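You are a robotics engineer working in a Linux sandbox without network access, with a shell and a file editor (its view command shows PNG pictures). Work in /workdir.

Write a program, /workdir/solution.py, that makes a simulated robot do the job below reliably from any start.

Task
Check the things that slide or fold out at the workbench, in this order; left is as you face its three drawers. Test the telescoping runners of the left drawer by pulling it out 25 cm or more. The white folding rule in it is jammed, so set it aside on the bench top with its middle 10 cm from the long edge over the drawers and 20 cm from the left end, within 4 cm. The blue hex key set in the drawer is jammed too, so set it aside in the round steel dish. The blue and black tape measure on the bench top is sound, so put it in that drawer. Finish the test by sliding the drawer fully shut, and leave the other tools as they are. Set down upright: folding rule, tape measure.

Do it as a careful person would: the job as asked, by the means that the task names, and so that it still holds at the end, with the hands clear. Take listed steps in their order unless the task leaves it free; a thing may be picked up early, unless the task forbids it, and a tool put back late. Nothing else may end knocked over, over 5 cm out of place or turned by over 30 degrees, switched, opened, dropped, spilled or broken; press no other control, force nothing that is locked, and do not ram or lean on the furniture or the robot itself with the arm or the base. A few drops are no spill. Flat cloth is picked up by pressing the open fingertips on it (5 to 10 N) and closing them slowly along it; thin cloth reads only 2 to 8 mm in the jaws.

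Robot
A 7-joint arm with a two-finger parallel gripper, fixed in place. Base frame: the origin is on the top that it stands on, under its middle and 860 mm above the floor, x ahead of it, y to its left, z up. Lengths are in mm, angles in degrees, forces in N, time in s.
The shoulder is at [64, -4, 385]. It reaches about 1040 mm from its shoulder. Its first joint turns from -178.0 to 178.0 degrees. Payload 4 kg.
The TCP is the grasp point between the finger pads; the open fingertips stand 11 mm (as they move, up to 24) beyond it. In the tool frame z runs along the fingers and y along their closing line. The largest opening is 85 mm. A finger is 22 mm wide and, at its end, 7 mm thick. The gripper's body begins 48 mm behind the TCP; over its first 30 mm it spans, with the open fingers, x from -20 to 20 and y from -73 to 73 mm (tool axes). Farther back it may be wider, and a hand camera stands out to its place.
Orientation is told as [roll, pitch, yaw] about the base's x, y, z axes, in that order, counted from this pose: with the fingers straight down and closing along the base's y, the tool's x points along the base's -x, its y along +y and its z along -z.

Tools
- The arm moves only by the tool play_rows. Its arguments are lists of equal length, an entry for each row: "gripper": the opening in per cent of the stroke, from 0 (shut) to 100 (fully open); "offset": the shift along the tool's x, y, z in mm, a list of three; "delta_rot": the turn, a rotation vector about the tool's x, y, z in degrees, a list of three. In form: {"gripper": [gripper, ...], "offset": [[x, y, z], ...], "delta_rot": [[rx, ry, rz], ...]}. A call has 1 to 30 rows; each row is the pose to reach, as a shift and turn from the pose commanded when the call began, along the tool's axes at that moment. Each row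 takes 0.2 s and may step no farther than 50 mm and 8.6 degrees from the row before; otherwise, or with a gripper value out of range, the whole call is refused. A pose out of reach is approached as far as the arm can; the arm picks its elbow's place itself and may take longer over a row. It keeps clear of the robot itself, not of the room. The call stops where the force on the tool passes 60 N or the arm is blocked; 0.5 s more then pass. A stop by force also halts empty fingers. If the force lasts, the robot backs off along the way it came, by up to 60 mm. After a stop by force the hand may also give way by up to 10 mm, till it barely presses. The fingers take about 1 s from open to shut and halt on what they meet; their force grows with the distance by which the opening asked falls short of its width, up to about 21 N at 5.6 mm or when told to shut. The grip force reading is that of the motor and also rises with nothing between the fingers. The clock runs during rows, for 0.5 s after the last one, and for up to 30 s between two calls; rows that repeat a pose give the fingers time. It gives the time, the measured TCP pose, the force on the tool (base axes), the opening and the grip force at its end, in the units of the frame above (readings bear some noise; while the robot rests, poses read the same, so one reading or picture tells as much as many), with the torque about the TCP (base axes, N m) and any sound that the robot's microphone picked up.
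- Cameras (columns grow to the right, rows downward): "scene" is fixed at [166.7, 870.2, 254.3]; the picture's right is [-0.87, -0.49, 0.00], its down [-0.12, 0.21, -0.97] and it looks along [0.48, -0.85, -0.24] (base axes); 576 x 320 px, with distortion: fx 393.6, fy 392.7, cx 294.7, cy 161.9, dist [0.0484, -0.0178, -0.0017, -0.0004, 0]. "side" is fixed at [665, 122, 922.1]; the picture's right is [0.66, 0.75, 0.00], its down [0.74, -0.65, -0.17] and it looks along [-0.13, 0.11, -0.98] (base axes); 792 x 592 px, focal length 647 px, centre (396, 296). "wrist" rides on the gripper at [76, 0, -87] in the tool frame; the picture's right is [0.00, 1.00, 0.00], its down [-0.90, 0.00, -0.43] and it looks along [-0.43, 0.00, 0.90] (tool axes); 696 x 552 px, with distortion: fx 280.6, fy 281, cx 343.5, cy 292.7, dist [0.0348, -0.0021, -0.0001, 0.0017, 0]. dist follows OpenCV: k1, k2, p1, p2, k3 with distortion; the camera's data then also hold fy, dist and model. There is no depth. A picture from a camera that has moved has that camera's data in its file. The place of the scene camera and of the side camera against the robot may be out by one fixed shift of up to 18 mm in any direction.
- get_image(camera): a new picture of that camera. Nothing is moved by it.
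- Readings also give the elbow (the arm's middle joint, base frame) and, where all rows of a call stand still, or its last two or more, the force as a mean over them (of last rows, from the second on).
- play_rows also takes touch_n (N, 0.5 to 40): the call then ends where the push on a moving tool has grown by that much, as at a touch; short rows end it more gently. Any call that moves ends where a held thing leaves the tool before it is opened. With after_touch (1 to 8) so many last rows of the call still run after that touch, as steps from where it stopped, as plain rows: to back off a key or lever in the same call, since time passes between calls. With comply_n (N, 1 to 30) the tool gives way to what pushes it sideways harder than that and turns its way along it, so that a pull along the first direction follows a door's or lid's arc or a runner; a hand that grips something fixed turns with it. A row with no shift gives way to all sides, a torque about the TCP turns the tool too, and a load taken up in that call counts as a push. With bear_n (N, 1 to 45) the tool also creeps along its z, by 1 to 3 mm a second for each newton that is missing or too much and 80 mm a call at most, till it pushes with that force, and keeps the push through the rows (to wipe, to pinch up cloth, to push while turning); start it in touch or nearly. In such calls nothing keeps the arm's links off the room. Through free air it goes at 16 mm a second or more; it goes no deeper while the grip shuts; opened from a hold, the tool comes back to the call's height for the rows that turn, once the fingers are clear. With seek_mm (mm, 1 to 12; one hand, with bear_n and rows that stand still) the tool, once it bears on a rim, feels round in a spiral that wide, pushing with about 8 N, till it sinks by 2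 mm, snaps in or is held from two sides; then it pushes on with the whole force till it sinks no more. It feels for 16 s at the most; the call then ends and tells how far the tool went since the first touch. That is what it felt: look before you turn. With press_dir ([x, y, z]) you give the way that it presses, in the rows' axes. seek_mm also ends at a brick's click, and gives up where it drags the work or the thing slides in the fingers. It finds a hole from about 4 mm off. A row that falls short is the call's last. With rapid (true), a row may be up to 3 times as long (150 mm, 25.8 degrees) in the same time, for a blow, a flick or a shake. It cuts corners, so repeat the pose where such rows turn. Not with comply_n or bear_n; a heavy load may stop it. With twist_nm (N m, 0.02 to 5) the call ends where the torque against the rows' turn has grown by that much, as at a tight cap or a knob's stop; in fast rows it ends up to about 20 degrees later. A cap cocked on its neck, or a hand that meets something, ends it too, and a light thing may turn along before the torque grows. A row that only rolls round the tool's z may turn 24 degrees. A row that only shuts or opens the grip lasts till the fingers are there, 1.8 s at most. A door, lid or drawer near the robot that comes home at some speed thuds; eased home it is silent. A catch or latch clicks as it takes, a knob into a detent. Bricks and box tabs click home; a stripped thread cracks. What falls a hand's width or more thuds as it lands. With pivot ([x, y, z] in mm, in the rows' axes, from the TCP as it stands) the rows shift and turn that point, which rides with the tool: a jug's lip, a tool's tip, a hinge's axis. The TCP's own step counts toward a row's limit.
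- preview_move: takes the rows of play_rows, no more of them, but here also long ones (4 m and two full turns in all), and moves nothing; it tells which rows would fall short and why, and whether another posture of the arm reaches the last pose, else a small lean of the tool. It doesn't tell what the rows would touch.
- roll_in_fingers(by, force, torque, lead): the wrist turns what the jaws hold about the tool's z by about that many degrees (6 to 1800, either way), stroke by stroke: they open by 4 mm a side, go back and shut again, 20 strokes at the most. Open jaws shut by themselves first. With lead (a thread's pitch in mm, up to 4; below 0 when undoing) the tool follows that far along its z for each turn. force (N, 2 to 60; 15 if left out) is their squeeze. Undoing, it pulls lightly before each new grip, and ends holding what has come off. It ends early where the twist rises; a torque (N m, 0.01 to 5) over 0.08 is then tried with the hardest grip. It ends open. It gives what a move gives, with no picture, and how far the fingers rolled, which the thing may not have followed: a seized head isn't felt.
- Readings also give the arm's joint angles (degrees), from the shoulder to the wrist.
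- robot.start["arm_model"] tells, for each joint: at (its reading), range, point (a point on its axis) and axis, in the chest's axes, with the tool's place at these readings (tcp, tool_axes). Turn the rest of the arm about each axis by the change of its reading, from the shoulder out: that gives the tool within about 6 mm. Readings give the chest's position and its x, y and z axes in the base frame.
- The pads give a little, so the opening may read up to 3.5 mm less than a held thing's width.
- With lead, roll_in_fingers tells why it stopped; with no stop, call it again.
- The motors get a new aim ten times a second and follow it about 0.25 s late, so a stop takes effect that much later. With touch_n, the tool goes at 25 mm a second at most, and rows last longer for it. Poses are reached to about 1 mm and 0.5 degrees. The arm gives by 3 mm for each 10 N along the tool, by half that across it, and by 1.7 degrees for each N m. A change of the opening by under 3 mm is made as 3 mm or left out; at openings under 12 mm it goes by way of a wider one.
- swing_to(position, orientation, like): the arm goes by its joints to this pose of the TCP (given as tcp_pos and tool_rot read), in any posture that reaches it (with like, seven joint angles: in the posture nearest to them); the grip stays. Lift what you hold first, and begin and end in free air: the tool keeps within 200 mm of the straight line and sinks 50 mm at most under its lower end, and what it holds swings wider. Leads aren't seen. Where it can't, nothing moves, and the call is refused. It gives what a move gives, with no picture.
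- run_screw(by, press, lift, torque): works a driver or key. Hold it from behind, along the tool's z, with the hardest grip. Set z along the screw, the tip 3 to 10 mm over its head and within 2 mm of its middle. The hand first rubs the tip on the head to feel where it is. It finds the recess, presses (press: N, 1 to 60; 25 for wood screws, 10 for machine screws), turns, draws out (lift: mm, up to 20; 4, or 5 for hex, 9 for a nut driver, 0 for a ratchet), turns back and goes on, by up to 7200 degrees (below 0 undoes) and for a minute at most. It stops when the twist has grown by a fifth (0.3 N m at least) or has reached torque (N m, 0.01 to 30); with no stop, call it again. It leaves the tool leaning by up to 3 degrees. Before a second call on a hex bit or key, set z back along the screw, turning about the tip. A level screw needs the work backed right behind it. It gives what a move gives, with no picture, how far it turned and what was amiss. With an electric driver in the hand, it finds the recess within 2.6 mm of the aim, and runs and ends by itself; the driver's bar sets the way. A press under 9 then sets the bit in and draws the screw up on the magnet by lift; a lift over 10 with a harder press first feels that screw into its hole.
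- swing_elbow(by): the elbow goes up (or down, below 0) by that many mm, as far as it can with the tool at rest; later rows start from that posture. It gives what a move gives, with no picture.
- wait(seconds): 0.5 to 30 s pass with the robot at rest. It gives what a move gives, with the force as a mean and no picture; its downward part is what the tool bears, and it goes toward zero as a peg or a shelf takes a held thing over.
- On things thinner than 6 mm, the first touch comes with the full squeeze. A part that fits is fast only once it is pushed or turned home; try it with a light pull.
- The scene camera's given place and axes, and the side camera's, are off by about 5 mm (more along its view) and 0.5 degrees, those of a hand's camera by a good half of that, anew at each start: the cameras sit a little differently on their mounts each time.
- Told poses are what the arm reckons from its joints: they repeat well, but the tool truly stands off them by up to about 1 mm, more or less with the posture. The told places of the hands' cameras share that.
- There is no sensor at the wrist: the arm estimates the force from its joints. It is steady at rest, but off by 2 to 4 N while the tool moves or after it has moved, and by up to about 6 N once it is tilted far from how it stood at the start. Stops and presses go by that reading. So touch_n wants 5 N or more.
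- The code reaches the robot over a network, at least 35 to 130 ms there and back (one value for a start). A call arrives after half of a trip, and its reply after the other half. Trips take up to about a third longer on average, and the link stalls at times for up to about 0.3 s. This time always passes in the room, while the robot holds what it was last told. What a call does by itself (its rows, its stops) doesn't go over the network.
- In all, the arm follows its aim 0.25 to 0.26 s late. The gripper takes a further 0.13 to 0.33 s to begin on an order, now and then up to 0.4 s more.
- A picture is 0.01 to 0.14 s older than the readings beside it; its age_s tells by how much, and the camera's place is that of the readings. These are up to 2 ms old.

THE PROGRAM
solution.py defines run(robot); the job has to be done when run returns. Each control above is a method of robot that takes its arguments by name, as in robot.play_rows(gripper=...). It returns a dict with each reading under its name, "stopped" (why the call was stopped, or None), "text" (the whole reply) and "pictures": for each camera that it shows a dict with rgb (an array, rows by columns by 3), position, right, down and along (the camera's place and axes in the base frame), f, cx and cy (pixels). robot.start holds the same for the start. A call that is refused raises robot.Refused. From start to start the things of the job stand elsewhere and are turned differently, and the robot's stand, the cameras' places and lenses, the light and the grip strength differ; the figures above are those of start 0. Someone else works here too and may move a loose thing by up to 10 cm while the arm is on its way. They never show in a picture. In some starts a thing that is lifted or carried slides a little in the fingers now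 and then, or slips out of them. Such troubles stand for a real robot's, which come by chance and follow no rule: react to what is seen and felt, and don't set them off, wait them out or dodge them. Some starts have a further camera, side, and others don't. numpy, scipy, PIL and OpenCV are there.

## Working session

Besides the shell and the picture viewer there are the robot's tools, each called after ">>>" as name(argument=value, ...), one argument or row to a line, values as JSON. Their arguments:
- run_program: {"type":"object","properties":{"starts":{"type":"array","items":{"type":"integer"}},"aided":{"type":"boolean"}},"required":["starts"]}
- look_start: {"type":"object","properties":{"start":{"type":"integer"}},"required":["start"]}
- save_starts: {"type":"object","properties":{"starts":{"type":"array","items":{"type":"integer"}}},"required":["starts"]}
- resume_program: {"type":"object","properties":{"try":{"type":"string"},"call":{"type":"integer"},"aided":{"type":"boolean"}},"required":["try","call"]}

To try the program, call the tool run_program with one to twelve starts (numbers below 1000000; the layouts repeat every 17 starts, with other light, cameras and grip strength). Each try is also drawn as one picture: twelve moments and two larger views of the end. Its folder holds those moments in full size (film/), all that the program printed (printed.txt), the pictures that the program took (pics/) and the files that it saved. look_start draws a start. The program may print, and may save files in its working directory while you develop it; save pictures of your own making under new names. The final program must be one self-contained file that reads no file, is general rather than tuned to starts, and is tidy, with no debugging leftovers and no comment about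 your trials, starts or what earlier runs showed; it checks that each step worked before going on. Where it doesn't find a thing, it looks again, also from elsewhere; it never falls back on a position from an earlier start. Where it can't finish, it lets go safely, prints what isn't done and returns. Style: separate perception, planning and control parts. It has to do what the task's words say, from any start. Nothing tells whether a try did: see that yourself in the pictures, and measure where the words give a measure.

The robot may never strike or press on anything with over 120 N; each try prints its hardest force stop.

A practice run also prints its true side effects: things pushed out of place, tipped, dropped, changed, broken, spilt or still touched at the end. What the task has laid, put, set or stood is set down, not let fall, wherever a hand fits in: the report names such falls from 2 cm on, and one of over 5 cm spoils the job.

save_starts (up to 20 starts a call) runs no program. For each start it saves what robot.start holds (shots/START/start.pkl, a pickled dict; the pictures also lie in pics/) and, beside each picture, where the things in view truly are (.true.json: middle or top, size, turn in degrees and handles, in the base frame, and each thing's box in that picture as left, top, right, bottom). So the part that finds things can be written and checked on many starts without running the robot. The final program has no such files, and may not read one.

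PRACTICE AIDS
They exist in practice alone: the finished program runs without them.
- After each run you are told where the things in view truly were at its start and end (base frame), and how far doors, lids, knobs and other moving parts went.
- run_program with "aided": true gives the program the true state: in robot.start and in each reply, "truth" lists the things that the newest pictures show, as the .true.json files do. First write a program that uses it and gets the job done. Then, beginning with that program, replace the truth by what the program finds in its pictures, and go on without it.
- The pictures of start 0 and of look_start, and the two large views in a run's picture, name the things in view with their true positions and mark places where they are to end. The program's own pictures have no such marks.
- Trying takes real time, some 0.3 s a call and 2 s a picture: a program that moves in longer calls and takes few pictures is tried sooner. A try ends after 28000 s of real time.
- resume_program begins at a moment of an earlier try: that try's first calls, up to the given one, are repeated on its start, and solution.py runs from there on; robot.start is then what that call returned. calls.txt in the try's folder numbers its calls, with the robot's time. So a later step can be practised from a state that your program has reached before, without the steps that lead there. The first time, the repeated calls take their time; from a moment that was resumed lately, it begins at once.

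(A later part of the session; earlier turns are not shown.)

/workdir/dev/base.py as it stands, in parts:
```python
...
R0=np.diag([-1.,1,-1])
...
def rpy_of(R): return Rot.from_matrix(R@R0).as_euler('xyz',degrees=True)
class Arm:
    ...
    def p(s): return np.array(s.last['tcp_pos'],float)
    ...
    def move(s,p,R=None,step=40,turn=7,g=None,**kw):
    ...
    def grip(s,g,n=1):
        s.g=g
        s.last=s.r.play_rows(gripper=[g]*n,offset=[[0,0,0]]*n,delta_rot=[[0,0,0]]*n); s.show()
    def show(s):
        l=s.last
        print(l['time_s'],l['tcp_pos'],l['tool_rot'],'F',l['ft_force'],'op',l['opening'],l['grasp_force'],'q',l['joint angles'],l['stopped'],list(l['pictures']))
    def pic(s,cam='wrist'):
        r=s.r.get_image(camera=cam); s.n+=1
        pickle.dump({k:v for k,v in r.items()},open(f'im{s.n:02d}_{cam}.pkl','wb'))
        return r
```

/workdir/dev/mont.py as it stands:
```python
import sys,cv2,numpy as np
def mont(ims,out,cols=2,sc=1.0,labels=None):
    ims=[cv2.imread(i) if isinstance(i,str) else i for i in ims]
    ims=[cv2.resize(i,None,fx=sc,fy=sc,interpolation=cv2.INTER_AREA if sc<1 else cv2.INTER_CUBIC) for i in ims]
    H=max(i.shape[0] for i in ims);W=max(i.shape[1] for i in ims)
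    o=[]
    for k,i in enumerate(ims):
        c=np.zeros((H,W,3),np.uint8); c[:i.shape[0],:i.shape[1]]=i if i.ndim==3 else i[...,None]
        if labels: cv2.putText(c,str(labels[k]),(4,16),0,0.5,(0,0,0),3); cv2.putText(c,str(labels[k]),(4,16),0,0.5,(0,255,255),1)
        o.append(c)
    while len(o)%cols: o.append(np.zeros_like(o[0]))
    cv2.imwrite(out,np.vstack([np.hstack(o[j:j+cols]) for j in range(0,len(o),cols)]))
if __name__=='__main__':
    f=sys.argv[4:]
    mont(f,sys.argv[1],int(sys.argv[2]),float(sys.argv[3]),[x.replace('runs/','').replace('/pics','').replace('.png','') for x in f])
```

>>> run_program(
  starts=[0],
  aided=true,
)

```text
start 0: the program ran to its end; ended at 33 s after 30 calls; force stops 0; side effects: none; picture: runs/003_start0/film.png
truly, at the start (base frame, mm): left bench drawer middle [630.0, -66.0, -130.0], slid to 0.0 (shut 0.0, open 330.0); steel parts dish middle [520.0, 0.0, 21.0], turned 180.0 degrees; tape measure middle [680.0, -80.0, 33.0], turned 180.0 degrees
truly, at the end (base frame, mm): left bench drawer middle [630.0, 230.0, -130.0], slid to 295.9 (shut 0.0, open 330.0); folding rule middle [690.0, 343.0, -144.0], turned 180.0 degrees; hex key set middle [500.0, 332.0, -147.0], turned 180.0 degrees; steel parts dish middle [520.0, 0.0, 21.0], turned 180.0 degrees; tape measure middle [680.0, -80.0, 33.0], turned 180.0 degrees; left drawer of the workbench top [630.0, 241.0, -161.0], turned 180.0 degrees; pliers middle [719.0, 223.0, -153.0], turned -180.0 degrees
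truly, parts that move: left bench drawer slides from 0 (shut) to 330 (open) mm: 0 at the start, 0 to 295.9 on the way, 295.9 at the end
87.5, -87.9] [50.6, 29.9, -149.0] F [1.2, 1.1, 1.3] op 36.4 0.1 q [77.7, 100.5, 46.8, 84.9, 13.8, 19.6, -73.6] None []
18.1 [606.8, 166.1, -110.5] [50.6, 29.8, -149.0] F [1.3, 1.7, 0.7] op 36.4 0.1 q [73.3, 104.0, 48.0, 80.6, 13.9, 18.3, -73.4] None []
19.7 [607.0, 165.6, -109.1] [50.3, 29.5, -148.9] F [-0.9, 0.4, 2.5] op 9.6 20.9 q [73.2, 103.6, 47.9, 81.3, 14.2, 17.6, -73.0] None []
21.0 [606.8, 192.1, -109.3] [50.8, 29.5, -148.9] F [-0.2, -5.7, 8.3] op 9.6 20.8 q [73.3, 103.0, 47.0, 76.8, 13.9, 23.0, -72.1] None []
22.6 [607.0, 269.4, -109.6] [44.3, 32.8, -152.1] F [-1.0, -3.0, 8.4] op 9.6 20.8 q [73.4, 100.2, 44.9, 69.4, 11.9, 27.9, -72.0] None []
24.5 [607.3, 367.9, -110.2] [35.5, 36.1, -157.1] F [0.6, -4.7, 8.3] op 9.6 20.8 q [72.3, 99.0, 42.6, 56.2, 9.2, 35.5, -72.3] None []
26.5 [607.4, 459.5, -110.3] [32.6, 37.6, -160.7] F [1.1, -6.8, 8.5] op 10.3 20.5 q [66.5, 105.4, 42.1, 24.3, 7.6, 58.3, -72.0] None []
28.0 [606.5, 469.0, -113.9] [28.4, 39.0, -161.3] F [1.6, -0.3, 0.8] op 36.0 0.1 q [68.8, 103.2, 41.9, 32.3, 7.3, 49.4, -73.8] None []
29.3 [559.0, 488.1, -65.3] [28.3, 39.1, -161.3] F [3.0, 0.8, 0.6] op 36.0 0.1 q [76.4, 95.7, 40.9, 44.7, 7.2, 47.6, -74.6] None []
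31.5 [611.2, 330.2, 149.9] [0.2, 24.7, 179.9] F [0.3, -0.3, 1.5] op 85.2 0.1 q [48.1, 50.1, 17.3, 87.4, 5.6, 24.5, -43.9] None []
33.2 [629.9, 290.1, 19.5] [-0.3, 25.0, -179.9] F [2.0, 0.5, 0.6] op 85.2 0.0 q [42.5, 63.6, 15.7, 88.9, 5.0, 8.0, -42.6] None []
[{'name': 'left bench drawer', 'centre': [630.0, 230.0, -130.0], 'handles': [[630.0, 464.0, -109.0]], 'moves': 'slides', 'axis': [0.0, 1.0, 0.0], 'now': 295.9, 'shut_open': [0.0, 330.0]}, {'name': 'folding rule', 'centre': [690.0, 343.0, -144.0], 'size': [235.0, 17.0, 34.0], 'yaw': 180.0, 'tilt': 0, 'foot_top_z': [-161.0, -127.0]}, {'name': 'hex key set', 'centre': [500.0, 332.0, -147.0], 'size': [105.0, 36.0, 28.0], 'yaw': 180.0, 'tilt': 0, 'foot_top_z': [-161.0, -133.0]}, {'name': 'steel parts dish', 'centre': [520.0, 0.0, 21.0], 'size': [150.0, 146.0, 42.0], 'yaw': 180.0, 'tilt': 0, 'foot_top_z': [0.0, 42.0]}, {'name': 'tape measure', 'centre': [680.0, -80.0, 33.0], 'size': [72.0, 32.0, 67.0], 'yaw': 180.0, 'tilt': 1, 'foot_top_z': [0.0, 67.0]}, {'name': 'left drawer of the workbench', 'top': [630.0, 241.0, -161.0], 'size': [396.0, 310.0], 'yaw': 180.0}, {'name': 'pliers', 'centre': [719.0, 223.0, -153.0], 'size': [173.0, 40.0, 16.0], 'yaw': -180.0, 'tilt': 1, 'foot_top_z': [-163.0, -144.0], 'handles': [[760.0, 216.0, -154.0]]}]
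```

```bash
cd /workdir; head -12 runs/003_start0/printed.txt; ls runs/003_start0/pics/*.png; f=$(ls runs/003_start0/pics/*wrist.png | tail -n +2); python3 dev/mont.py view/a.png 3 0.9 $f
```

```text
1.0 [344.6, 335.4, 301.1] [0.0, 0.0, -0.1] F [2.0, 0.2, -0.7] op 85.2 0.1 q [43.3, 24.2, -8.8, 96.6, 4.1, 59.6, 126.5] None []
9.2 [600.3, 99.9, 300.1] [0.0, 24.9, -179.9] F [0.9, 1.6, 1.5] op 85.2 0.0 q [15.8, 23.8, 3.2, 103.1, 8.6, 29.1, -19.7] None []
11.3 [630.6, 250.5, 99.7] [11.0, 24.7, -175.5] F [0.9, 0.3, 0.2] op 85.2 0.0 q [46.4, 56.0, 21.0, 89.0, 13.6, 22.3, -46.6] None []
13.2 [538.0, 217.3, -52.9] [50.5, 29.9, -148.9] F [2.4, 0.8, 0.2] op 85.2 0.1 q [83.4, 95.1, 45.3, 89.7, 13.8, 22.4, -73.6] None []
14.9 [577.8, 187.5, -88.0] [50.6, 29.9, -149.0] F [1.2, 1.2, 1.5] op 36.4 0.1 q [77.7, 100.5, 46.8, 84.8, 13.8, 19.6, -73.6] None []
15.8 [577.8, 187.5, -87.9] [50.6, 29.9, -149.0] F [1.2, 1.1, 1.3] op 36.4 0.1 q [77.7, 100.5, 46.8, 84.9, 13.8, 19.6, -73.6] None []
18.1 [606.8, 166.1, -110.5] [50.6, 29.8, -149.0] F [1.3, 1.7, 0.7] op 36.4 0.1 q [73.3, 104.0, 48.0, 80.6, 13.9, 18.3, -73.4] None []
19.7 [607.0, 165.6, -109.1] [50.3, 29.5, -148.9] F [-0.9, 0.4, 2.5] op 9.6 20.9 q [73.2, 103.6, 47.9, 81.3, 14.2, 17.6, -73.0] None []
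21.0 [606.8, 192.1, -109.3] [50.8, 29.5, -148.9] F [-0.2, -5.7, 8.3] op 9.6 20.8 q [73.3, 103.0, 47.0, 76.8, 13.9, 23.0, -72.1] None []
22.6 [607.0, 269.4, -109.6] [44.3, 32.8, -152.1] F [-1.0, -3.0, 8.4] op 9.6 20.8 q [73.4, 100.2, 44.9, 69.4, 11.9, 27.9, -72.0] None []
24.5 [607.3, 367.9, -110.2] [35.5, 36.1, -157.1] F [0.6, -4.7, 8.3] op 9.6 20.8 q [72.3, 99.0, 42.6, 56.2, 9.2, 35.5, -72.3] None []
26.5 [607.4, 459.5, -110.3] [32.6, 37.6, -160.7] F [1.1, -6.8, 8.5] op 10.3 20.5 q [66.5, 105.4, 42.1, 24.3, 7.6, 58.3, -72.0] None []
runs/003_start0/pics/000_scene.png
runs/003_start0/pics/000_side.png
runs/003_start0/pics/000_wrist.png
runs/003_start0/pics/004_wrist.png
runs/003_start0/pics/006_wrist.png
runs/003_start0/pics/008_wrist.png
runs/003_start0/pics/012_wrist.png
runs/003_start0/pics/014_wrist.png
runs/003_start0/pics/015_scene.png
runs/003_start0/pics/017_wrist.png
runs/003_start0/pics/023_wrist.png
runs/003_start0/pics/024_scene.png
runs/003_start0/pics/025_side.png
runs/003_start0/pics/029_wrist.png
runs/003_start0/pics/030_side.png
runs/003_start0/pics/033_wrist.png
runs/003_start0/pics/034_scene.png
```

View /workdir/view/a.png

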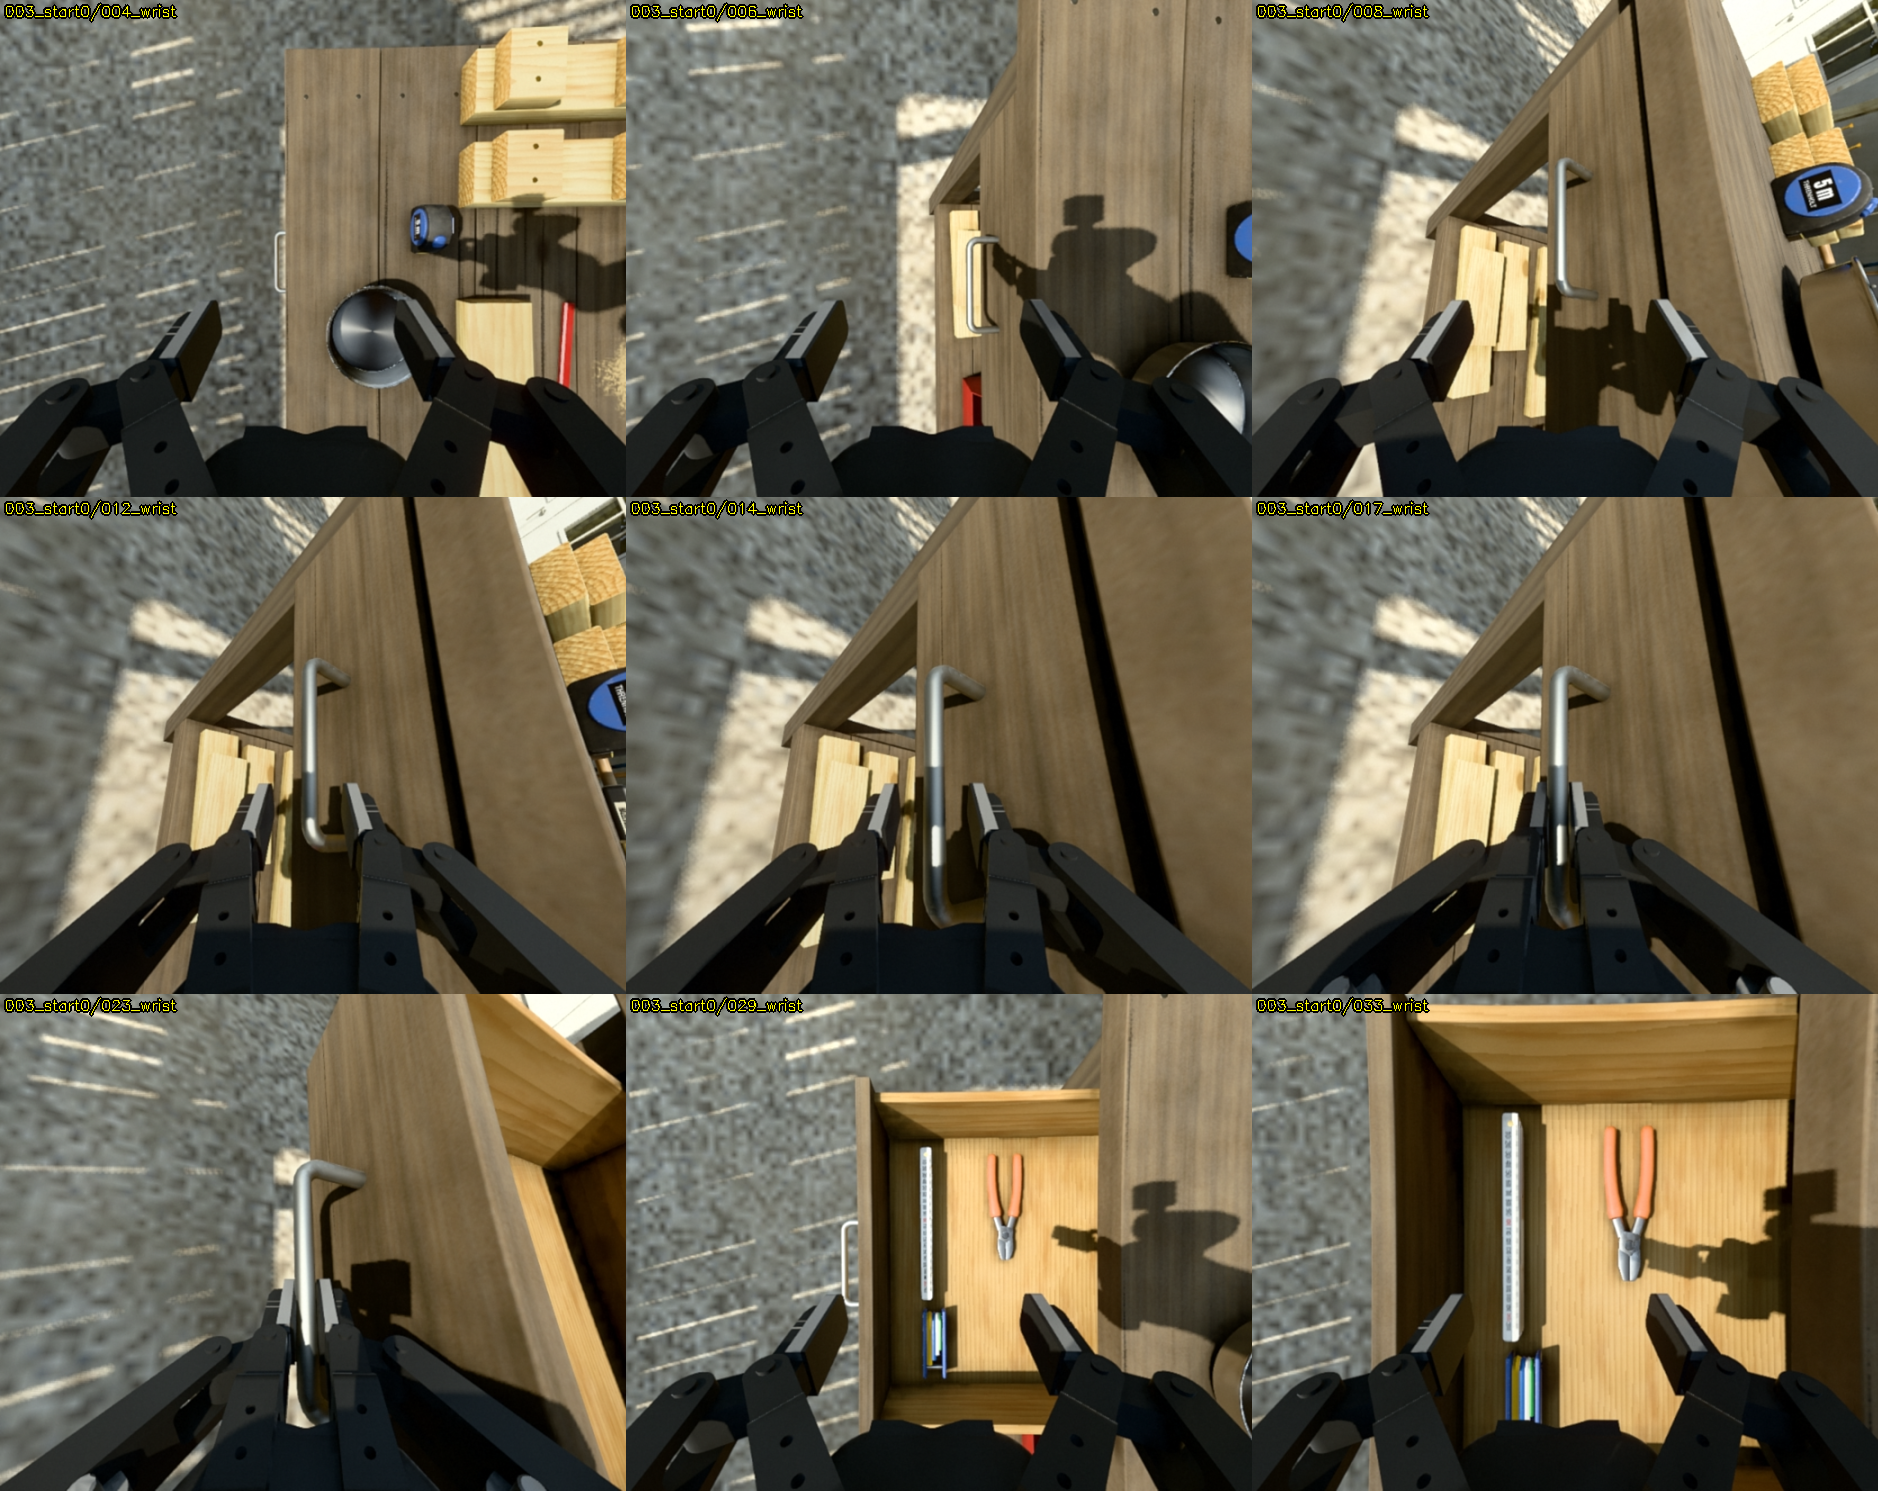

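View /workdir/runs/003_start0/film.png

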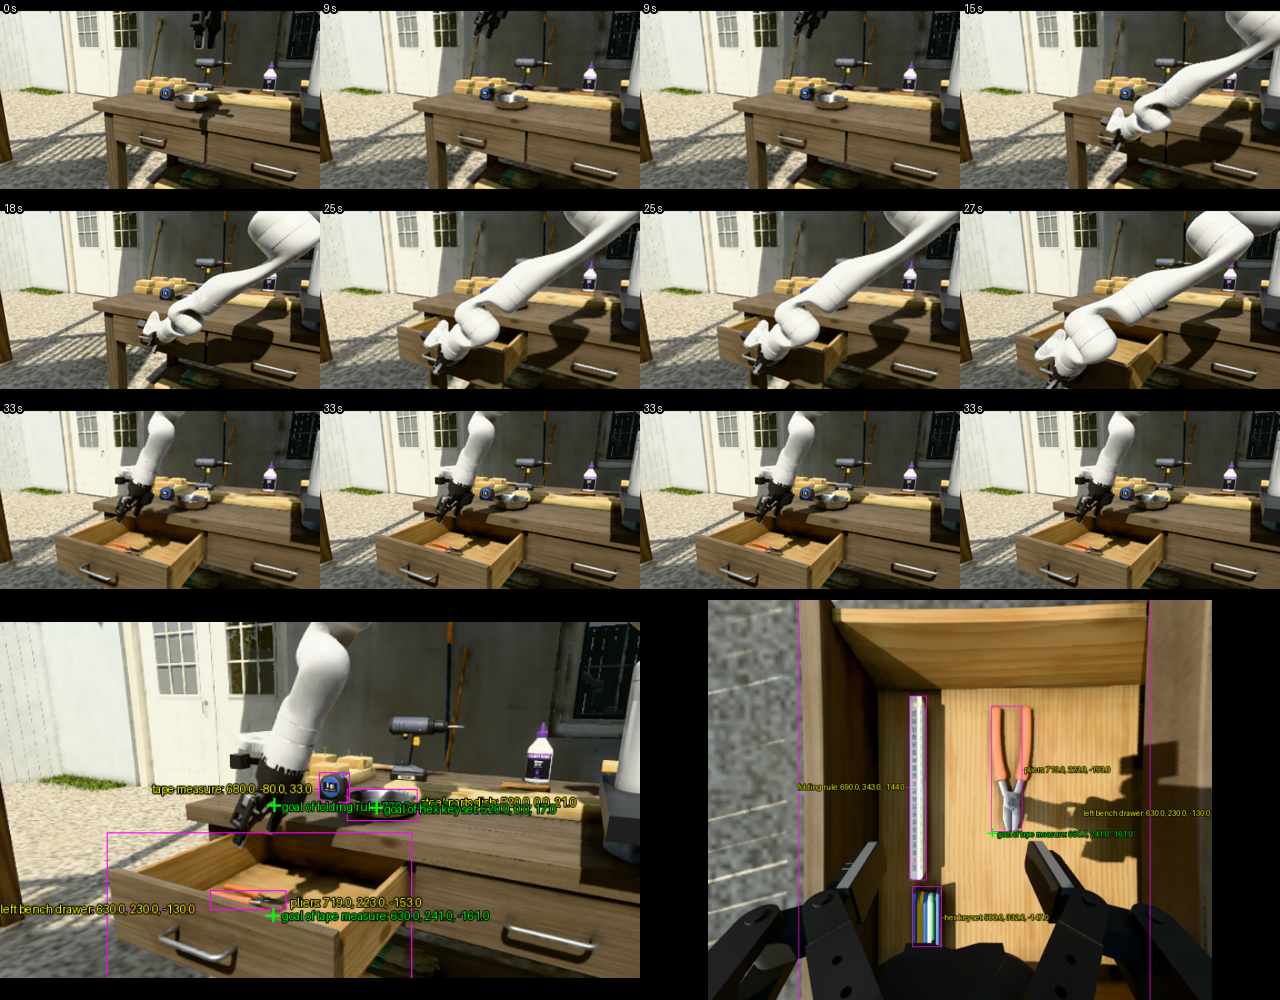

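```bash
cd /workdir; cat dev/base.py > solution.py; cat >> solution.py <<'EOF'
def Rx(a): return Rot.from_euler('x',a,degrees=True).as_matrix()
def Ry(a): return Rot.from_euler('y',a,degrees=True).as_matrix()
def Rz(a): return Rot.from_euler('z',a,degrees=True).as_matrix()
def hp(r,p): return Rx(-r)@Ry(-p)@Rz(180)@R0
def run(robot):
    a=Arm(robot); a.show=lambda:None
    h=np.array([t for t in robot.start['truth'] if 'drawer' in t['name']][0]['handles'][0])
    a.move([a.p[0],a.p[1],300])
    R=hp(0,25)
    a.last=robot.swing_to(position=[570,40,300],orientation=rpy_of(R).tolist(),like=[10,20,0,90,0,50,0]); a.show(); a.pic()
    a.move([h[0],170,130],hp(0,25)); a.pic()
    a.move([h[0],260,100],hp(10,25))
    R=hp(42,42); g=h+[-30,0,0]
    a.move(g-R[:,2]*100,R); a.pic()
    a.move(g-R[:,2]*40,R,g=42)
    a.move(g+R[:,2]*3,R,step=10,touch_n=12)
    a.grip(0)
    for i,(y,r) in enumerate([(100,36),(200,27),(285,20)]):
        a.move(g+[0,y,0]+hp(r,42)[:,2]*3,hp(r,42),step=15)
    Arm.show(a)
    a.grip(42)
    a.move(a.p-a.R[:,2]*70,step=20)
    a.move([h[0]-20,280,150],hp(0,25),g=100); a.pic()
    a.move([h[0]-40,290,20],hp(0,25)); r=a.pic()
    print([(t['name'],t['centre'],t['size'],t['yaw']) for t in r['truth'] if 'centre' in t and 'size' in t and t['centre'][2]<0])
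EOF
```

```text
(no output)
```

>>> run_program(
  starts=[1,2,3,4,5,6,7,8],
  aided=true,
)

```text
start 1: the program ran to its end; ended at 35 s after 20 calls; force stops 0; side effects: none; picture: runs/004_start1/film.png
truly, at the start (base frame, mm): left bench drawer middle [630.0, -66.0, -130.0], slid to 0.0 (shut 0.0, open 330.0); steel parts dish middle [520.0, 0.0, 21.0], turned 180.0 degrees; tape measure middle [680.0, -80.0, 33.0], turned 180.0 degrees
truly, at the end (base frame, mm): left bench drawer middle [630.0, 215.0, -130.0], slid to 281.2 (shut 0.0, open 330.0); folding rule middle [690.0, 330.0, -144.0], turned 180.0 degrees; hex key set middle [500.0, 319.0, -147.0], turned 180.0 degrees; steel parts dish middle [520.0, 0.0, 21.0], turned 180.0 degrees; tape measure middle [680.0, -80.0, 33.0], turned 180.0 degrees; left drawer of the workbench top [630.0, 226.0, -161.0], turned 180.0 degrees; pliers middle [719.0, 209.0, -153.0], turned 180.0 degrees
truly, parts that move: left bench drawer slides from 0 (shut) to 330 (open) mm: 0 at the start, 0 to 282.4 on the way, 281.2 at the end
27.0 [602.5, 448.7, -110.3] [32.6, 37.0, -161.3] F [9.4, 4.8, -2.0] op 11.3 27.2 q [66.5, 102.9, 34.8, 29.8, 15.7, 55.8, -74.8] stopped in row 6: the held thing left the tool; the commanded pose is now the measured one []
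[('folding rule', [690.0, 330.0, -144.0], [235.0, 17.0, 34.0], 180.0), ('hex key set', [500.0, 319.0, -147.0], [105.0, 36.0, 28.0], 180.0), ('pliers', [719.0, 209.0, -153.0], [173.0, 40.0, 16.0], 180.0)]

start 2: the program ran to its end; ended at 34 s after 20 calls; force stops 0; side effects: none; picture: runs/004_start2/film.png
truly, at the start (base frame, mm): left bench drawer middle [580.0, -66.0, -130.0], slid to 0.0 (shut 0.0, open 330.0); steel parts dish middle [470.0, 0.0, 21.0], turned 180.0 degrees; tape measure middle [630.0, -80.0, 33.0], turned 180.0 degrees
truly, at the end (base frame, mm): left bench drawer middle [580.0, 222.0, -130.0], slid to 288.6 (shut 0.0, open 330.0); folding rule middle [640.0, 337.0, -144.0], turned 180.0 degrees; hex key set middle [450.0, 325.0, -147.0], turned 180.0 degrees; steel parts dish middle [470.0, 0.0, 21.0], turned 180.0 degrees; tape measure middle [630.0, -80.0, 33.0], turned 180.0 degrees; left drawer of the workbench top [580.0, 233.0, -161.0], turned 180.0 degrees; pliers middle [669.0, 216.0, -153.0], turned 180.0 degrees
truly, parts that move: left bench drawer slides from 0 (shut) to 330 (open) mm: 0 at the start, 0 to 290.8 on the way, 288.6 at the end
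26.5 [552.4, 457.0, -109.7] [32.1, 37.2, -162.0] F [5.3, 5.5, 1.5] op 11.2 22.1 q [74.1, 100.9, 38.8, 39.0, 9.2, 52.8, -77.0] stopped in row 6: the held thing left the tool; the commanded pose is now the measured one []
[('folding rule', [640.0, 337.0, -144.0], [235.0, 17.0, 34.0], 180.0), ('hex key set', [450.0, 325.0, -147.0], [105.0, 36.0, 28.0], 180.0), ('pliers', [669.0, 216.0, -153.0], [173.0, 40.0, 16.0], 180.0)]

start 3: the program ran to its end; ended at 36 s after 20 calls; force stops 0; side effects: none; picture: runs/004_start3/film.png
truly, at the start (base frame, mm): left bench drawer middle [680.0, -66.0, -130.0], slid to 0.0 (shut 0.0, open 330.0); steel parts dish middle [570.0, 0.0, 21.0], turned 180.0 degrees; tape measure middle [730.0, -80.0, 33.0], turned 180.0 degrees; marking pencil middle [531.0, -300.0, 4.0], turned 176.0 degrees; perch foot with nails middle [810.0, -280.0, 34.0], turned -90.0 degrees; drill direction switch middle [667.0, -424.0, 140.0], slid to 0.0 (shut 0.0, open 8.0); right nail middle [788.0, -362.0, 82.0], slid to 0.0 (shut 0.0, open 24.0); drill chuck middle [569.0, -442.0, 165.0], turned to 0.0 degrees (shut 0.0, open 360.0); cordless drill middle [654.0, -430.0, 96.0], turned -172.0 degrees; left nail middle [832.0, -362.0, 82.0], slid to 0.0 (shut 0.0, open 24.0); short perch rail middle [310.0, -185.0, 19.0], turned -179.0 degrees; perch foot with screws middle [940.0, -280.0, 34.0], turned -90.0 degrees; right screw middle [918.0, -362.0, 83.0], slid to 0.0 (shut 0.0, open 28.0); sanding block middle [320.0, -335.0, 15.0], turned 174.0 degrees; wing nut middle [370.0, -430.0, 10.0], turned 180.0 degrees
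truly, at the end (base frame, mm): left bench drawer middle [680.0, 208.0, -130.0], slid to 274.0 (shut 0.0, open 330.0); folding rule middle [740.0, 323.0, -144.0], turned 180.0 degrees; hex key set middle [550.0, 312.0, -147.0], turned 180.0 degrees; steel parts dish middle [570.0, 0.0, 21.0], turned 180.0 degrees; tape measure middle [730.0, -80.0, 33.0], turned 180.0 degrees; left drawer of the workbench top [680.0, 219.0, -161.0], turned 180.0 degrees; pliers middle [769.0, 202.0, -153.0], turned 180.0 degrees
truly, parts that move: left bench drawer slides from 0 (shut) to 330 (open) mm: 0 at the start, 0 to 274 on the way, 274 at the end; drill direction switch slides from 0 (shut) to 8 (open) mm: 0 at the start, 0 to 0 on the way, 0 at the end; right nail slides from 0 (shut) to 24 (open) mm: 0 at the start, 0 to 0 on the way, 0 at the end; drill chuck turns from 0 (shut) to 360 (open) degrees: 0 at the start, 0 to 0 on the way, 0 at the end; left nail slides from 0 (shut) to 24 (open) mm: 0 at the start, 0 to 0 on the way, 0 at the end; right screw slides from 0 (shut) to 28 (open) mm: 0 at the start, 0 to 0 on the way, 0 at the end
27.8 [652.7, 426.4, -111.3] [32.7, 37.8, -161.7] F [-2.2, -5.3, 40.0] op 11.2 44.2 q [60.0, 105.3, 34.3, 22.5, 17.9, 56.8, -72.3] None []
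[('folding rule', [740.0, 323.0, -144.0], [235.0, 17.0, 34.0], 180.0), ('hex key set', [550.0, 312.0, -147.0], [105.0, 36.0, 28.0], 180.0), ('pliers', [769.0, 202.0, -153.0], [173.0, 40.0, 16.0], 180.0)]

start 4: the program ran to its end; ended at 34 s after 20 calls; force stops 0; side effects: none; picture: runs/004_start4/film.png
truly, at the start (base frame, mm): left bench drawer middle [630.0, -66.0, -130.0], slid to 0.0 (shut 0.0, open 330.0); steel parts dish middle [520.0, 0.0, 21.0], turned 180.0 degrees; tape measure middle [680.0, -80.0, 33.0], turned 180.0 degrees; drill chuck middle [520.0, -441.0, 165.0], turned to 0.0 degrees (shut 0.0, open 360.0); drill direction switch middle [617.0, -424.0, 140.0], slid to 0.0 (shut 0.0, open 8.0); marking pencil middle [481.0, -300.0, 4.0], turned 176.0 degrees; drill trigger middle [589.0, -432.0, 121.0], slid to -0.0 (shut 0.0, open 8.0); cordless drill middle [604.0, -429.0, 96.0], turned -172.0 degrees; perch foot with nails middle [760.0, -280.0, 34.0], turned -90.0 degrees; short perch rail middle [260.0, -185.0, 19.0], turned -179.0 degrees; sanding block middle [270.0, -335.0, 15.0], turned 174.0 degrees; wing nut middle [320.0, -430.0, 10.0], turned 180.0 degrees; right screw middle [868.0, -362.0, 83.0], slid to 0.0 (shut 0.0, open 28.0)
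truly, at the end (base frame, mm): left bench drawer middle [630.0, 214.0, -130.0], slid to 279.6 (shut 0.0, open 330.0); folding rule middle [690.0, 330.0, -144.0], turned 180.0 degrees; hex key set middle [500.0, 319.0, -147.0], turned 180.0 degrees; steel parts dish middle [520.0, 0.0, 21.0], turned 180.0 degrees; tape measure middle [680.0, -80.0, 33.0], turned 180.0 degrees; left drawer of the workbench top [630.0, 225.0, -161.0], turned 180.0 degrees; pliers middle [719.0, 208.0, -153.0], turned -180.0 degrees
truly, parts that move: left bench drawer slides from 0 (shut) to 330 (open) mm: 0 at the start, 0 to 281.5 on the way, 279.6 at the end; drill chuck turns from 0 (shut) to 360 (open) degrees: 0 at the start, 0 to 0 on the way, 0 at the end; drill direction switch slides from 0 (shut) to 8 (open) mm: 0 at the start, 0 to 0 on the way, 0 at the end; drill trigger slides from 0 (shut) to 8 (open) mm: -0 at the start, -0 to -0 on the way, -0 at the end; right screw slides from 0 (shut) to 28 (open) mm: 0 at the start, 0 to 0 on the way, 0 at the end
25.0 [602.5, 447.8, -110.1] [32.2, 36.9, -161.8] F [4.8, 1.8, 0.9] op 11.1 28.1 q [66.6, 102.7, 35.3, 30.2, 14.8, 55.5, -74.6] stopped in row 6: the held thing left the tool; the commanded pose is now the measured one []
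[('folding rule', [690.0, 330.0, -144.0], [235.0, 17.0, 34.0], 180.0), ('hex key set', [500.0, 319.0, -147.0], [105.0, 36.0, 28.0], 180.0), ('pliers', [719.0, 208.0, -153.0], [173.0, 40.0, 16.0], -180.0)]

start 5: the program ran to its end; ended at 34 s after 20 calls; force stops 0; side effects: none; picture: runs/004_start5/film.png
truly, at the start (base frame, mm): left bench drawer middle [630.0, -66.0, -130.0], slid to 0.0 (shut 0.0, open 330.0); steel parts dish middle [520.0, 0.0, 21.0], turned 180.0 degrees; tape measure middle [680.0, -80.0, 33.0], turned 180.0 degrees
truly, at the end (base frame, mm): left bench drawer middle [630.0, 214.0, -130.0], slid to 280.5 (shut 0.0, open 330.0); folding rule middle [690.0, 330.0, -144.0], turned 180.0 degrees; hex key set middle [500.0, 320.0, -147.0], turned 180.0 degrees; steel parts dish middle [520.0, 0.0, 21.0], turned 180.0 degrees; tape measure middle [680.0, -80.0, 33.0], turned 180.0 degrees; left drawer of the workbench top [630.0, 225.0, -161.0], turned 180.0 degrees; pliers middle [719.0, 209.0, -153.0], turned -180.0 degrees
truly, parts that move: left bench drawer slides from 0 (shut) to 330 (open) mm: 0 at the start, 0 to 281.6 on the way, 280.5 at the end
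26.4 [602.2, 434.0, -111.6] [32.3, 38.0, -162.2] F [-10.2, -7.0, 29.2] op 11.2 42.7 q [68.0, 101.8, 36.6, 35.9, 14.6, 51.6, -76.9] None []
[('folding rule', [690.0, 330.0, -144.0], [235.0, 17.0, 34.0], 180.0), ('hex key set', [500.0, 320.0, -147.0], [105.0, 36.0, 28.0], 180.0), ('pliers', [719.0, 209.0, -153.0], [173.0, 40.0, 16.0], -180.0)]

start 6: the program ran to its end; ended at 36 s after 20 calls; force stops 0; side effects: none; picture: runs/004_start6/film.png
truly, at the start (base frame, mm): left bench drawer middle [630.0, -66.0, -130.0], slid to 0.0 (shut 0.0, open 330.0); steel parts dish middle [520.0, 0.0, 21.0], turned 180.0 degrees; tape measure middle [680.0, -80.0, 33.0], turned 180.0 degrees
truly, at the end (base frame, mm): left bench drawer middle [630.0, 178.0, -130.0], slid to 244.4 (shut 0.0, open 330.0); folding rule middle [690.0, 300.0, -144.0], turned 180.0 degrees; hex key set middle [500.0, 288.0, -147.0], turned 180.0 degrees; steel parts dish middle [520.0, 0.0, 21.0], turned 180.0 degrees; tape measure middle [680.0, -80.0, 33.0], turned 180.0 degrees; left drawer of the workbench top [630.0, 189.0, -161.0], turned 180.0 degrees; pliers middle [719.0, 173.0, -153.0], turned 180.0 degrees
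truly, parts that move: left bench drawer slides from 0 (shut) to 330 (open) mm: 0 at the start, 0 to 246.5 on the way, 244.4 at the end
28.1 [602.5, 412.6, -110.9] [35.2, 37.2, -159.9] F [7.4, -1.0, 1.3] op 11.2 43.2 q [68.7, 100.9, 36.4, 40.8, 16.4, 49.3, -76.9] stopped in row 5: the held thing left the tool; the commanded pose is now the measured one []
[('folding rule', [690.0, 300.0, -144.0], [235.0, 17.0, 34.0], 180.0), ('hex key set', [500.0, 288.0, -147.0], [105.0, 36.0, 28.0], 180.0), ('pliers', [719.0, 173.0, -153.0], [173.0, 40.0, 16.0], 180.0)]

start 7: the program ran to its end; ended at 34 s after 20 calls; force stops 0; side effects: none; picture: runs/004_start7/film.png
truly, at the start (base frame, mm): left bench drawer middle [630.0, -66.0, -130.0], slid to 0.0 (shut 0.0, open 330.0); steel parts dish middle [520.0, 0.0, 21.0], turned 180.0 degrees; tape measure middle [680.0, -80.0, 33.0], turned 180.0 degrees
truly, at the end (base frame, mm): left bench drawer middle [630.0, 213.0, -130.0], slid to 279.6 (shut 0.0, open 330.0); folding rule middle [690.0, 327.0, -144.0], turned 180.0 degrees; hex key set middle [500.0, 318.0, -147.0], turned 180.0 degrees; steel parts dish middle [520.0, 0.0, 21.0], turned 180.0 degrees; tape measure middle [680.0, -80.0, 33.0], turned 180.0 degrees; left drawer of the workbench top [630.0, 224.0, -161.0], turned 180.0 degrees; pliers middle [719.0, 208.0, -153.0], turned 180.0 degrees
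truly, parts that move: left bench drawer slides from 0 (shut) to 330 (open) mm: 0 at the start, 0 to 281.4 on the way, 279.6 at the end
26.6 [602.9, 431.0, -110.9] [32.2, 37.6, -162.2] F [-1.4, -6.2, 32.4] op 11.2 44.1 q [67.9, 101.4, 36.5, 36.8, 14.3, 51.0, -76.3] None []
[('folding rule', [690.0, 327.0, -144.0], [235.0, 17.0, 34.0], 180.0), ('hex key set', [500.0, 318.0, -147.0], [105.0, 36.0, 28.0], 180.0), ('pliers', [719.0, 208.0, -153.0], [173.0, 40.0, 16.0], 180.0)]

start 8: the program ran to its end; ended at 35 s after 20 calls; force stops 0; side effects: none; picture: runs/004_start8/film.png
truly, at the start (base frame, mm): left bench drawer middle [630.0, -66.0, -130.0], slid to 0.0 (shut 0.0, open 330.0); steel parts dish middle [520.0, 0.0, 21.0], turned 180.0 degrees; tape measure middle [680.0, -80.0, 33.0], turned 180.0 degrees; marking pencil middle [481.0, -300.0, 4.0], turned 176.0 degrees; drill chuck middle [519.0, -442.0, 165.0], turned to 0.0 degrees (shut 0.0, open 360.0); drill direction switch middle [617.0, -424.0, 140.0], slid to 0.0 (shut 0.0, open 8.0); drill trigger middle [588.0, -432.0, 121.0], slid to -0.0 (shut 0.0, open 8.0); cordless drill middle [604.0, -430.0, 96.0], turned -172.0 degrees; perch foot with nails middle [760.0, -280.0, 34.0], turned -90.0 degrees; right nail middle [738.0, -362.0, 82.0], slid to 0.0 (shut 0.0, open 24.0); short perch rail middle [260.0, -185.0, 19.0], turned -179.0 degrees; sanding block middle [270.0, -335.0, 15.0], turned 174.0 degrees
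truly, at the end (base frame, mm): left bench drawer middle [630.0, 215.0, -130.0], slid to 281.3 (shut 0.0, open 330.0); folding rule middle [690.0, 330.0, -144.0], turned 180.0 degrees; hex key set middle [500.0, 319.0, -147.0], turned 180.0 degrees; steel parts dish middle [520.0, 0.0, 21.0], turned 180.0 degrees; tape measure middle [680.0, -80.0, 33.0], turned 180.0 degrees; left drawer of the workbench top [630.0, 226.0, -161.0], turned 180.0 degrees; pliers middle [719.0, 209.0, -153.0], turned 180.0 degrees
truly, parts that move: left bench drawer slides from 0 (shut) to 330 (open) mm: 0 at the start, 0 to 282.5 on the way, 281.3 at the end; drill chuck turns from 0 (shut) to 360 (open) degrees: 0 at the start, 0 to 0 on the way, 0 at the end; drill direction switch slides from 0 (shut) to 8 (open) mm: 0 at the start, 0 to 0 on the way, 0 at the end; drill trigger slides from 0 (shut) to 8 (open) mm: -0 at the start, -0 to -0 on the way, -0 at the end; right nail slides from 0 (shut) to 24 (open) mm: 0 at the start, 0 to 0 on the way, 0 at the end
26.6 [601.9, 448.7, -109.6] [32.1, 36.6, -161.3] F [5.6, 1.4, 0.1] op 10.8 30.0 q [66.7, 102.2, 34.6, 31.3, 15.5, 54.5, -74.4] stopped in row 6: the held thing left the tool; the commanded pose is now the measured one []
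[('folding rule', [690.0, 330.0, -144.0], [235.0, 17.0, 34.0], 180.0), ('hex key set', [500.0, 319.0, -147.0], [105.0, 36.0, 28.0], 180.0), ('pliers', [719.0, 209.0, -153.0], [173.0, 40.0, 16.0], 180.0)]
```

```bash
cd /workdir; cat dev/base.py > solution.py; cat >> solution.py <<'EOF'
def Rx(a): return Rot.from_euler('x',a,degrees=True).as_matrix()
def Ry(a): return Rot.from_euler('y',a,degrees=True).as_matrix()
def Rz(a): return Rot.from_euler('z',a,degrees=True).as_matrix()
def hp(r,p): return Rx(-r)@Ry(-p)@Rz(180)@R0
def run(robot):
    a=Arm(robot); a.show=lambda:None
    h=np.array([t for t in robot.start['truth'] if 'drawer' in t['name']][0]['handles'][0])
    a.move([a.p[0],a.p[1],300])
    R=hp(0,25)
    a.last=robot.swing_to(position=[570,40,300],orientation=rpy_of(R).tolist(),like=[10,20,0,90,0,50,0]); a.show()
    a.move([h[0],260,100],hp(10,25))
    R=hp(42,42); g=h+[-30,0,0]
    a.move(g-R[:,2]*100,R)
    a.move(g-R[:,2]*40,R,g=42)
    a.move(g+R[:,2]*3,R,step=10,touch_n=12)
    a.grip(0); a.pic('scene')
    cp,cR=g+R[:,2]*3,R
    for y in range(25,290,25):
        r=42-22*y/285; R=hp(r,42); p=g+[0,y,0]+R[:,2]*3
        d=cR.T@(p-cp); w=Rot.from_matrix(cR.T@R).as_rotvec(degrees=True); t=np.array([.5,1])
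        a.last=l=robot.play_rows(gripper=[0]*2,offset=np.outer(t,d).tolist(),delta_rot=np.outer(t,w).tolist()); cp,cR=p,R
        print(y,round(r,1),np.round(a.p-p,1),np.round(Rot.from_matrix(a.R@R.T).as_rotvec(degrees=True),1),l['ft_force'],l['moment'],l['opening'],l['grasp_force'],l['joint angles'],l['stopped'],[t['now'] for t in l['truth'] if 'bench drawer' in t['name']])
        if y in (150,250): a.pic('scene')
    a.pic('scene'); a.pic('side')
EOF
```

```text
(no output)
```

>>> run_program(
  starts=[7],
  aided=true,
)

```text
start 7: the program ran to its end; ended at 32 s after 23 calls; force stops 0; side effects: drawer is still touched; picture: runs/005_start7/film.png
truly, at the start (base frame, mm): left bench drawer middle [630.0, -66.0, -130.0], slid to 0.0 (shut 0.0, open 330.0); steel parts dish middle [520.0, 0.0, 21.0], turned 180.0 degrees; tape measure middle [680.0, -80.0, 33.0], turned 180.0 degrees
truly, at the end (base frame, mm): left bench drawer middle [630.0, 201.0, -130.0], slid to 267.1 (shut 0.0, open 330.0); folding rule middle [690.0, 322.0, -144.0], turned 180.0 degrees; hex key set middle [500.0, 311.0, -147.0], turned 180.0 degrees; steel parts dish middle [520.0, 0.0, 21.0], turned 180.0 degrees; tape measure middle [680.0, -80.0, 33.0], turned 180.0 degrees; left drawer of the workbench top [630.0, 212.0, -161.0], turned 180.0 degrees; pliers middle [719.0, 197.0, -153.0], turned 180.0 degrees
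truly, parts that move: left bench drawer slides from 0 (shut) to 330 (open) mm: 0 at the start, 0 to 268.8 on the way, 267.1 at the end
25 40.1 [ 0.5 -2.6  1.1] [-0.6  0.6 -0.1] [4.4, -4.0, 5.5] [0.24, 0.54, -0.31] 9.6 44.6 [70.7, 99.8, 41.5, 79.2, 30.7, 21.7, -85.8] None [23.4]
50 38.1 [ 0.7 -3.8  1.2] [-0.4  0.6 -0.1] [4.6, -6.9, 3.7] [0.37, 0.2, 0.26] 9.6 44.8 [70.6, 98.5, 40.4, 77.3, 30.0, 23.0, -85.3] None [47.4]
75 36.2 [ 0.7 -4.   1. ] [-0.4  0.7 -0.1] [3.3, -6.8, 4.9] [0.21, 0.36, 0.05] 9.6 44.1 [70.4, 97.5, 39.1, 74.8, 29.1, 25.0, -84.5] None [72.1]
100 34.3 [ 0.6 -3.4  1.2] [-0.5  0.6 -0.2] [4.0, -7.2, 5.8] [0.3, 0.54, 0.02] 9.6 44.6 [70.3, 96.8, 37.9, 72.0, 28.2, 26.9, -83.9] None [97.8]
125 32.4 [ 0.5 -3.7  1.3] [-0.4  0.8 -0.2] [3.2, -6.0, 5.5] [0.21, 0.46, -0.11] 9.6 44.4 [69.8, 95.9, 36.2, 69.1, 28.4, 28.9, -83.8] None [122.4]
150 30.4 [ 0.7 -3.6  1.4] [-0.6  0.8 -0.2] [3.9, -7.3, 5.4] [0.27, 0.45, 0.12] 9.6 44.6 [69.5, 95.6, 35.1, 65.8, 27.5, 31.1, -83.1] None [147.4]
175 28.5 [ 0.6 -3.2  1.6] [-0.5  0.7  0. ] [2.8, -5.8, 5.7] [0.21, 0.54, 0.1] 9.6 44.4 [69.4, 95.5, 34.2, 62.5, 26.6, 32.8, -82.7] None [172.9]
200 26.6 [ 0.6 -1.7  1.7] [-0.9  0.9 -0.1] [8.9, -1.1, 2.2] [-0.19, 0.59, 0.08] 9.6 44.7 [68.8, 95.6, 32.8, 57.9, 25.7, 35.9, -81.5] None [199.6]
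225 24.6 [ 0.3 -1.9  1.4] [-2.7  1.5 -1.5] [-4.0, -4.7, 7.0] [-0.08, 0.81, 0.27] 10.0 44.6 [67.2, 96.7, 30.7, 49.7, 24.2, 42.9, -78.9] None [224.4]
250 22.7 [ 0.2 -3.3  1.2] [-3.5 -0.2 -1.7] [9.7, 2.3, 2.0] [-2.08, -1.16, -1.82] 10.8 44.7 [67.6, 98.8, 31.3, 43.9, 23.5, 46.7, -80.0] None [247.9]
275 20.8 [-0.  -7.6  0.9] [-6.   0.3 -1.4] [-1.3, -4.0, 1.7] [0.71, 0.9, 1.53] 10.0 46.2 [66.4, 100.8, 30.2, 35.6, 22.8, 52.6, -77.0] stopped in row 2: the held thing left the tool; the commanded pose is now the measured one [268.8]
```

```bash
cd /workdir; ls runs/005_start7/pics/; python3 -c "
import sys,glob; sys.path.insert(0,'dev')
from mont import *
f=sorted(glob.glob('runs/005_start7/pics/*scene.png'))[1:]
mont([cv2.imread(x)[60:320,240:560] for x in f],'view/a.png',2,2.5)"
```

```text
000_scene.json
000_scene.png
000_side.json
000_side.png
000_wrist.json
000_wrist.png
011_scene.json
011_scene.png
019_scene.json
019_scene.png
024_scene.json
024_scene.png
026_scene.json
026_scene.png
027_side.json
027_side.png
```

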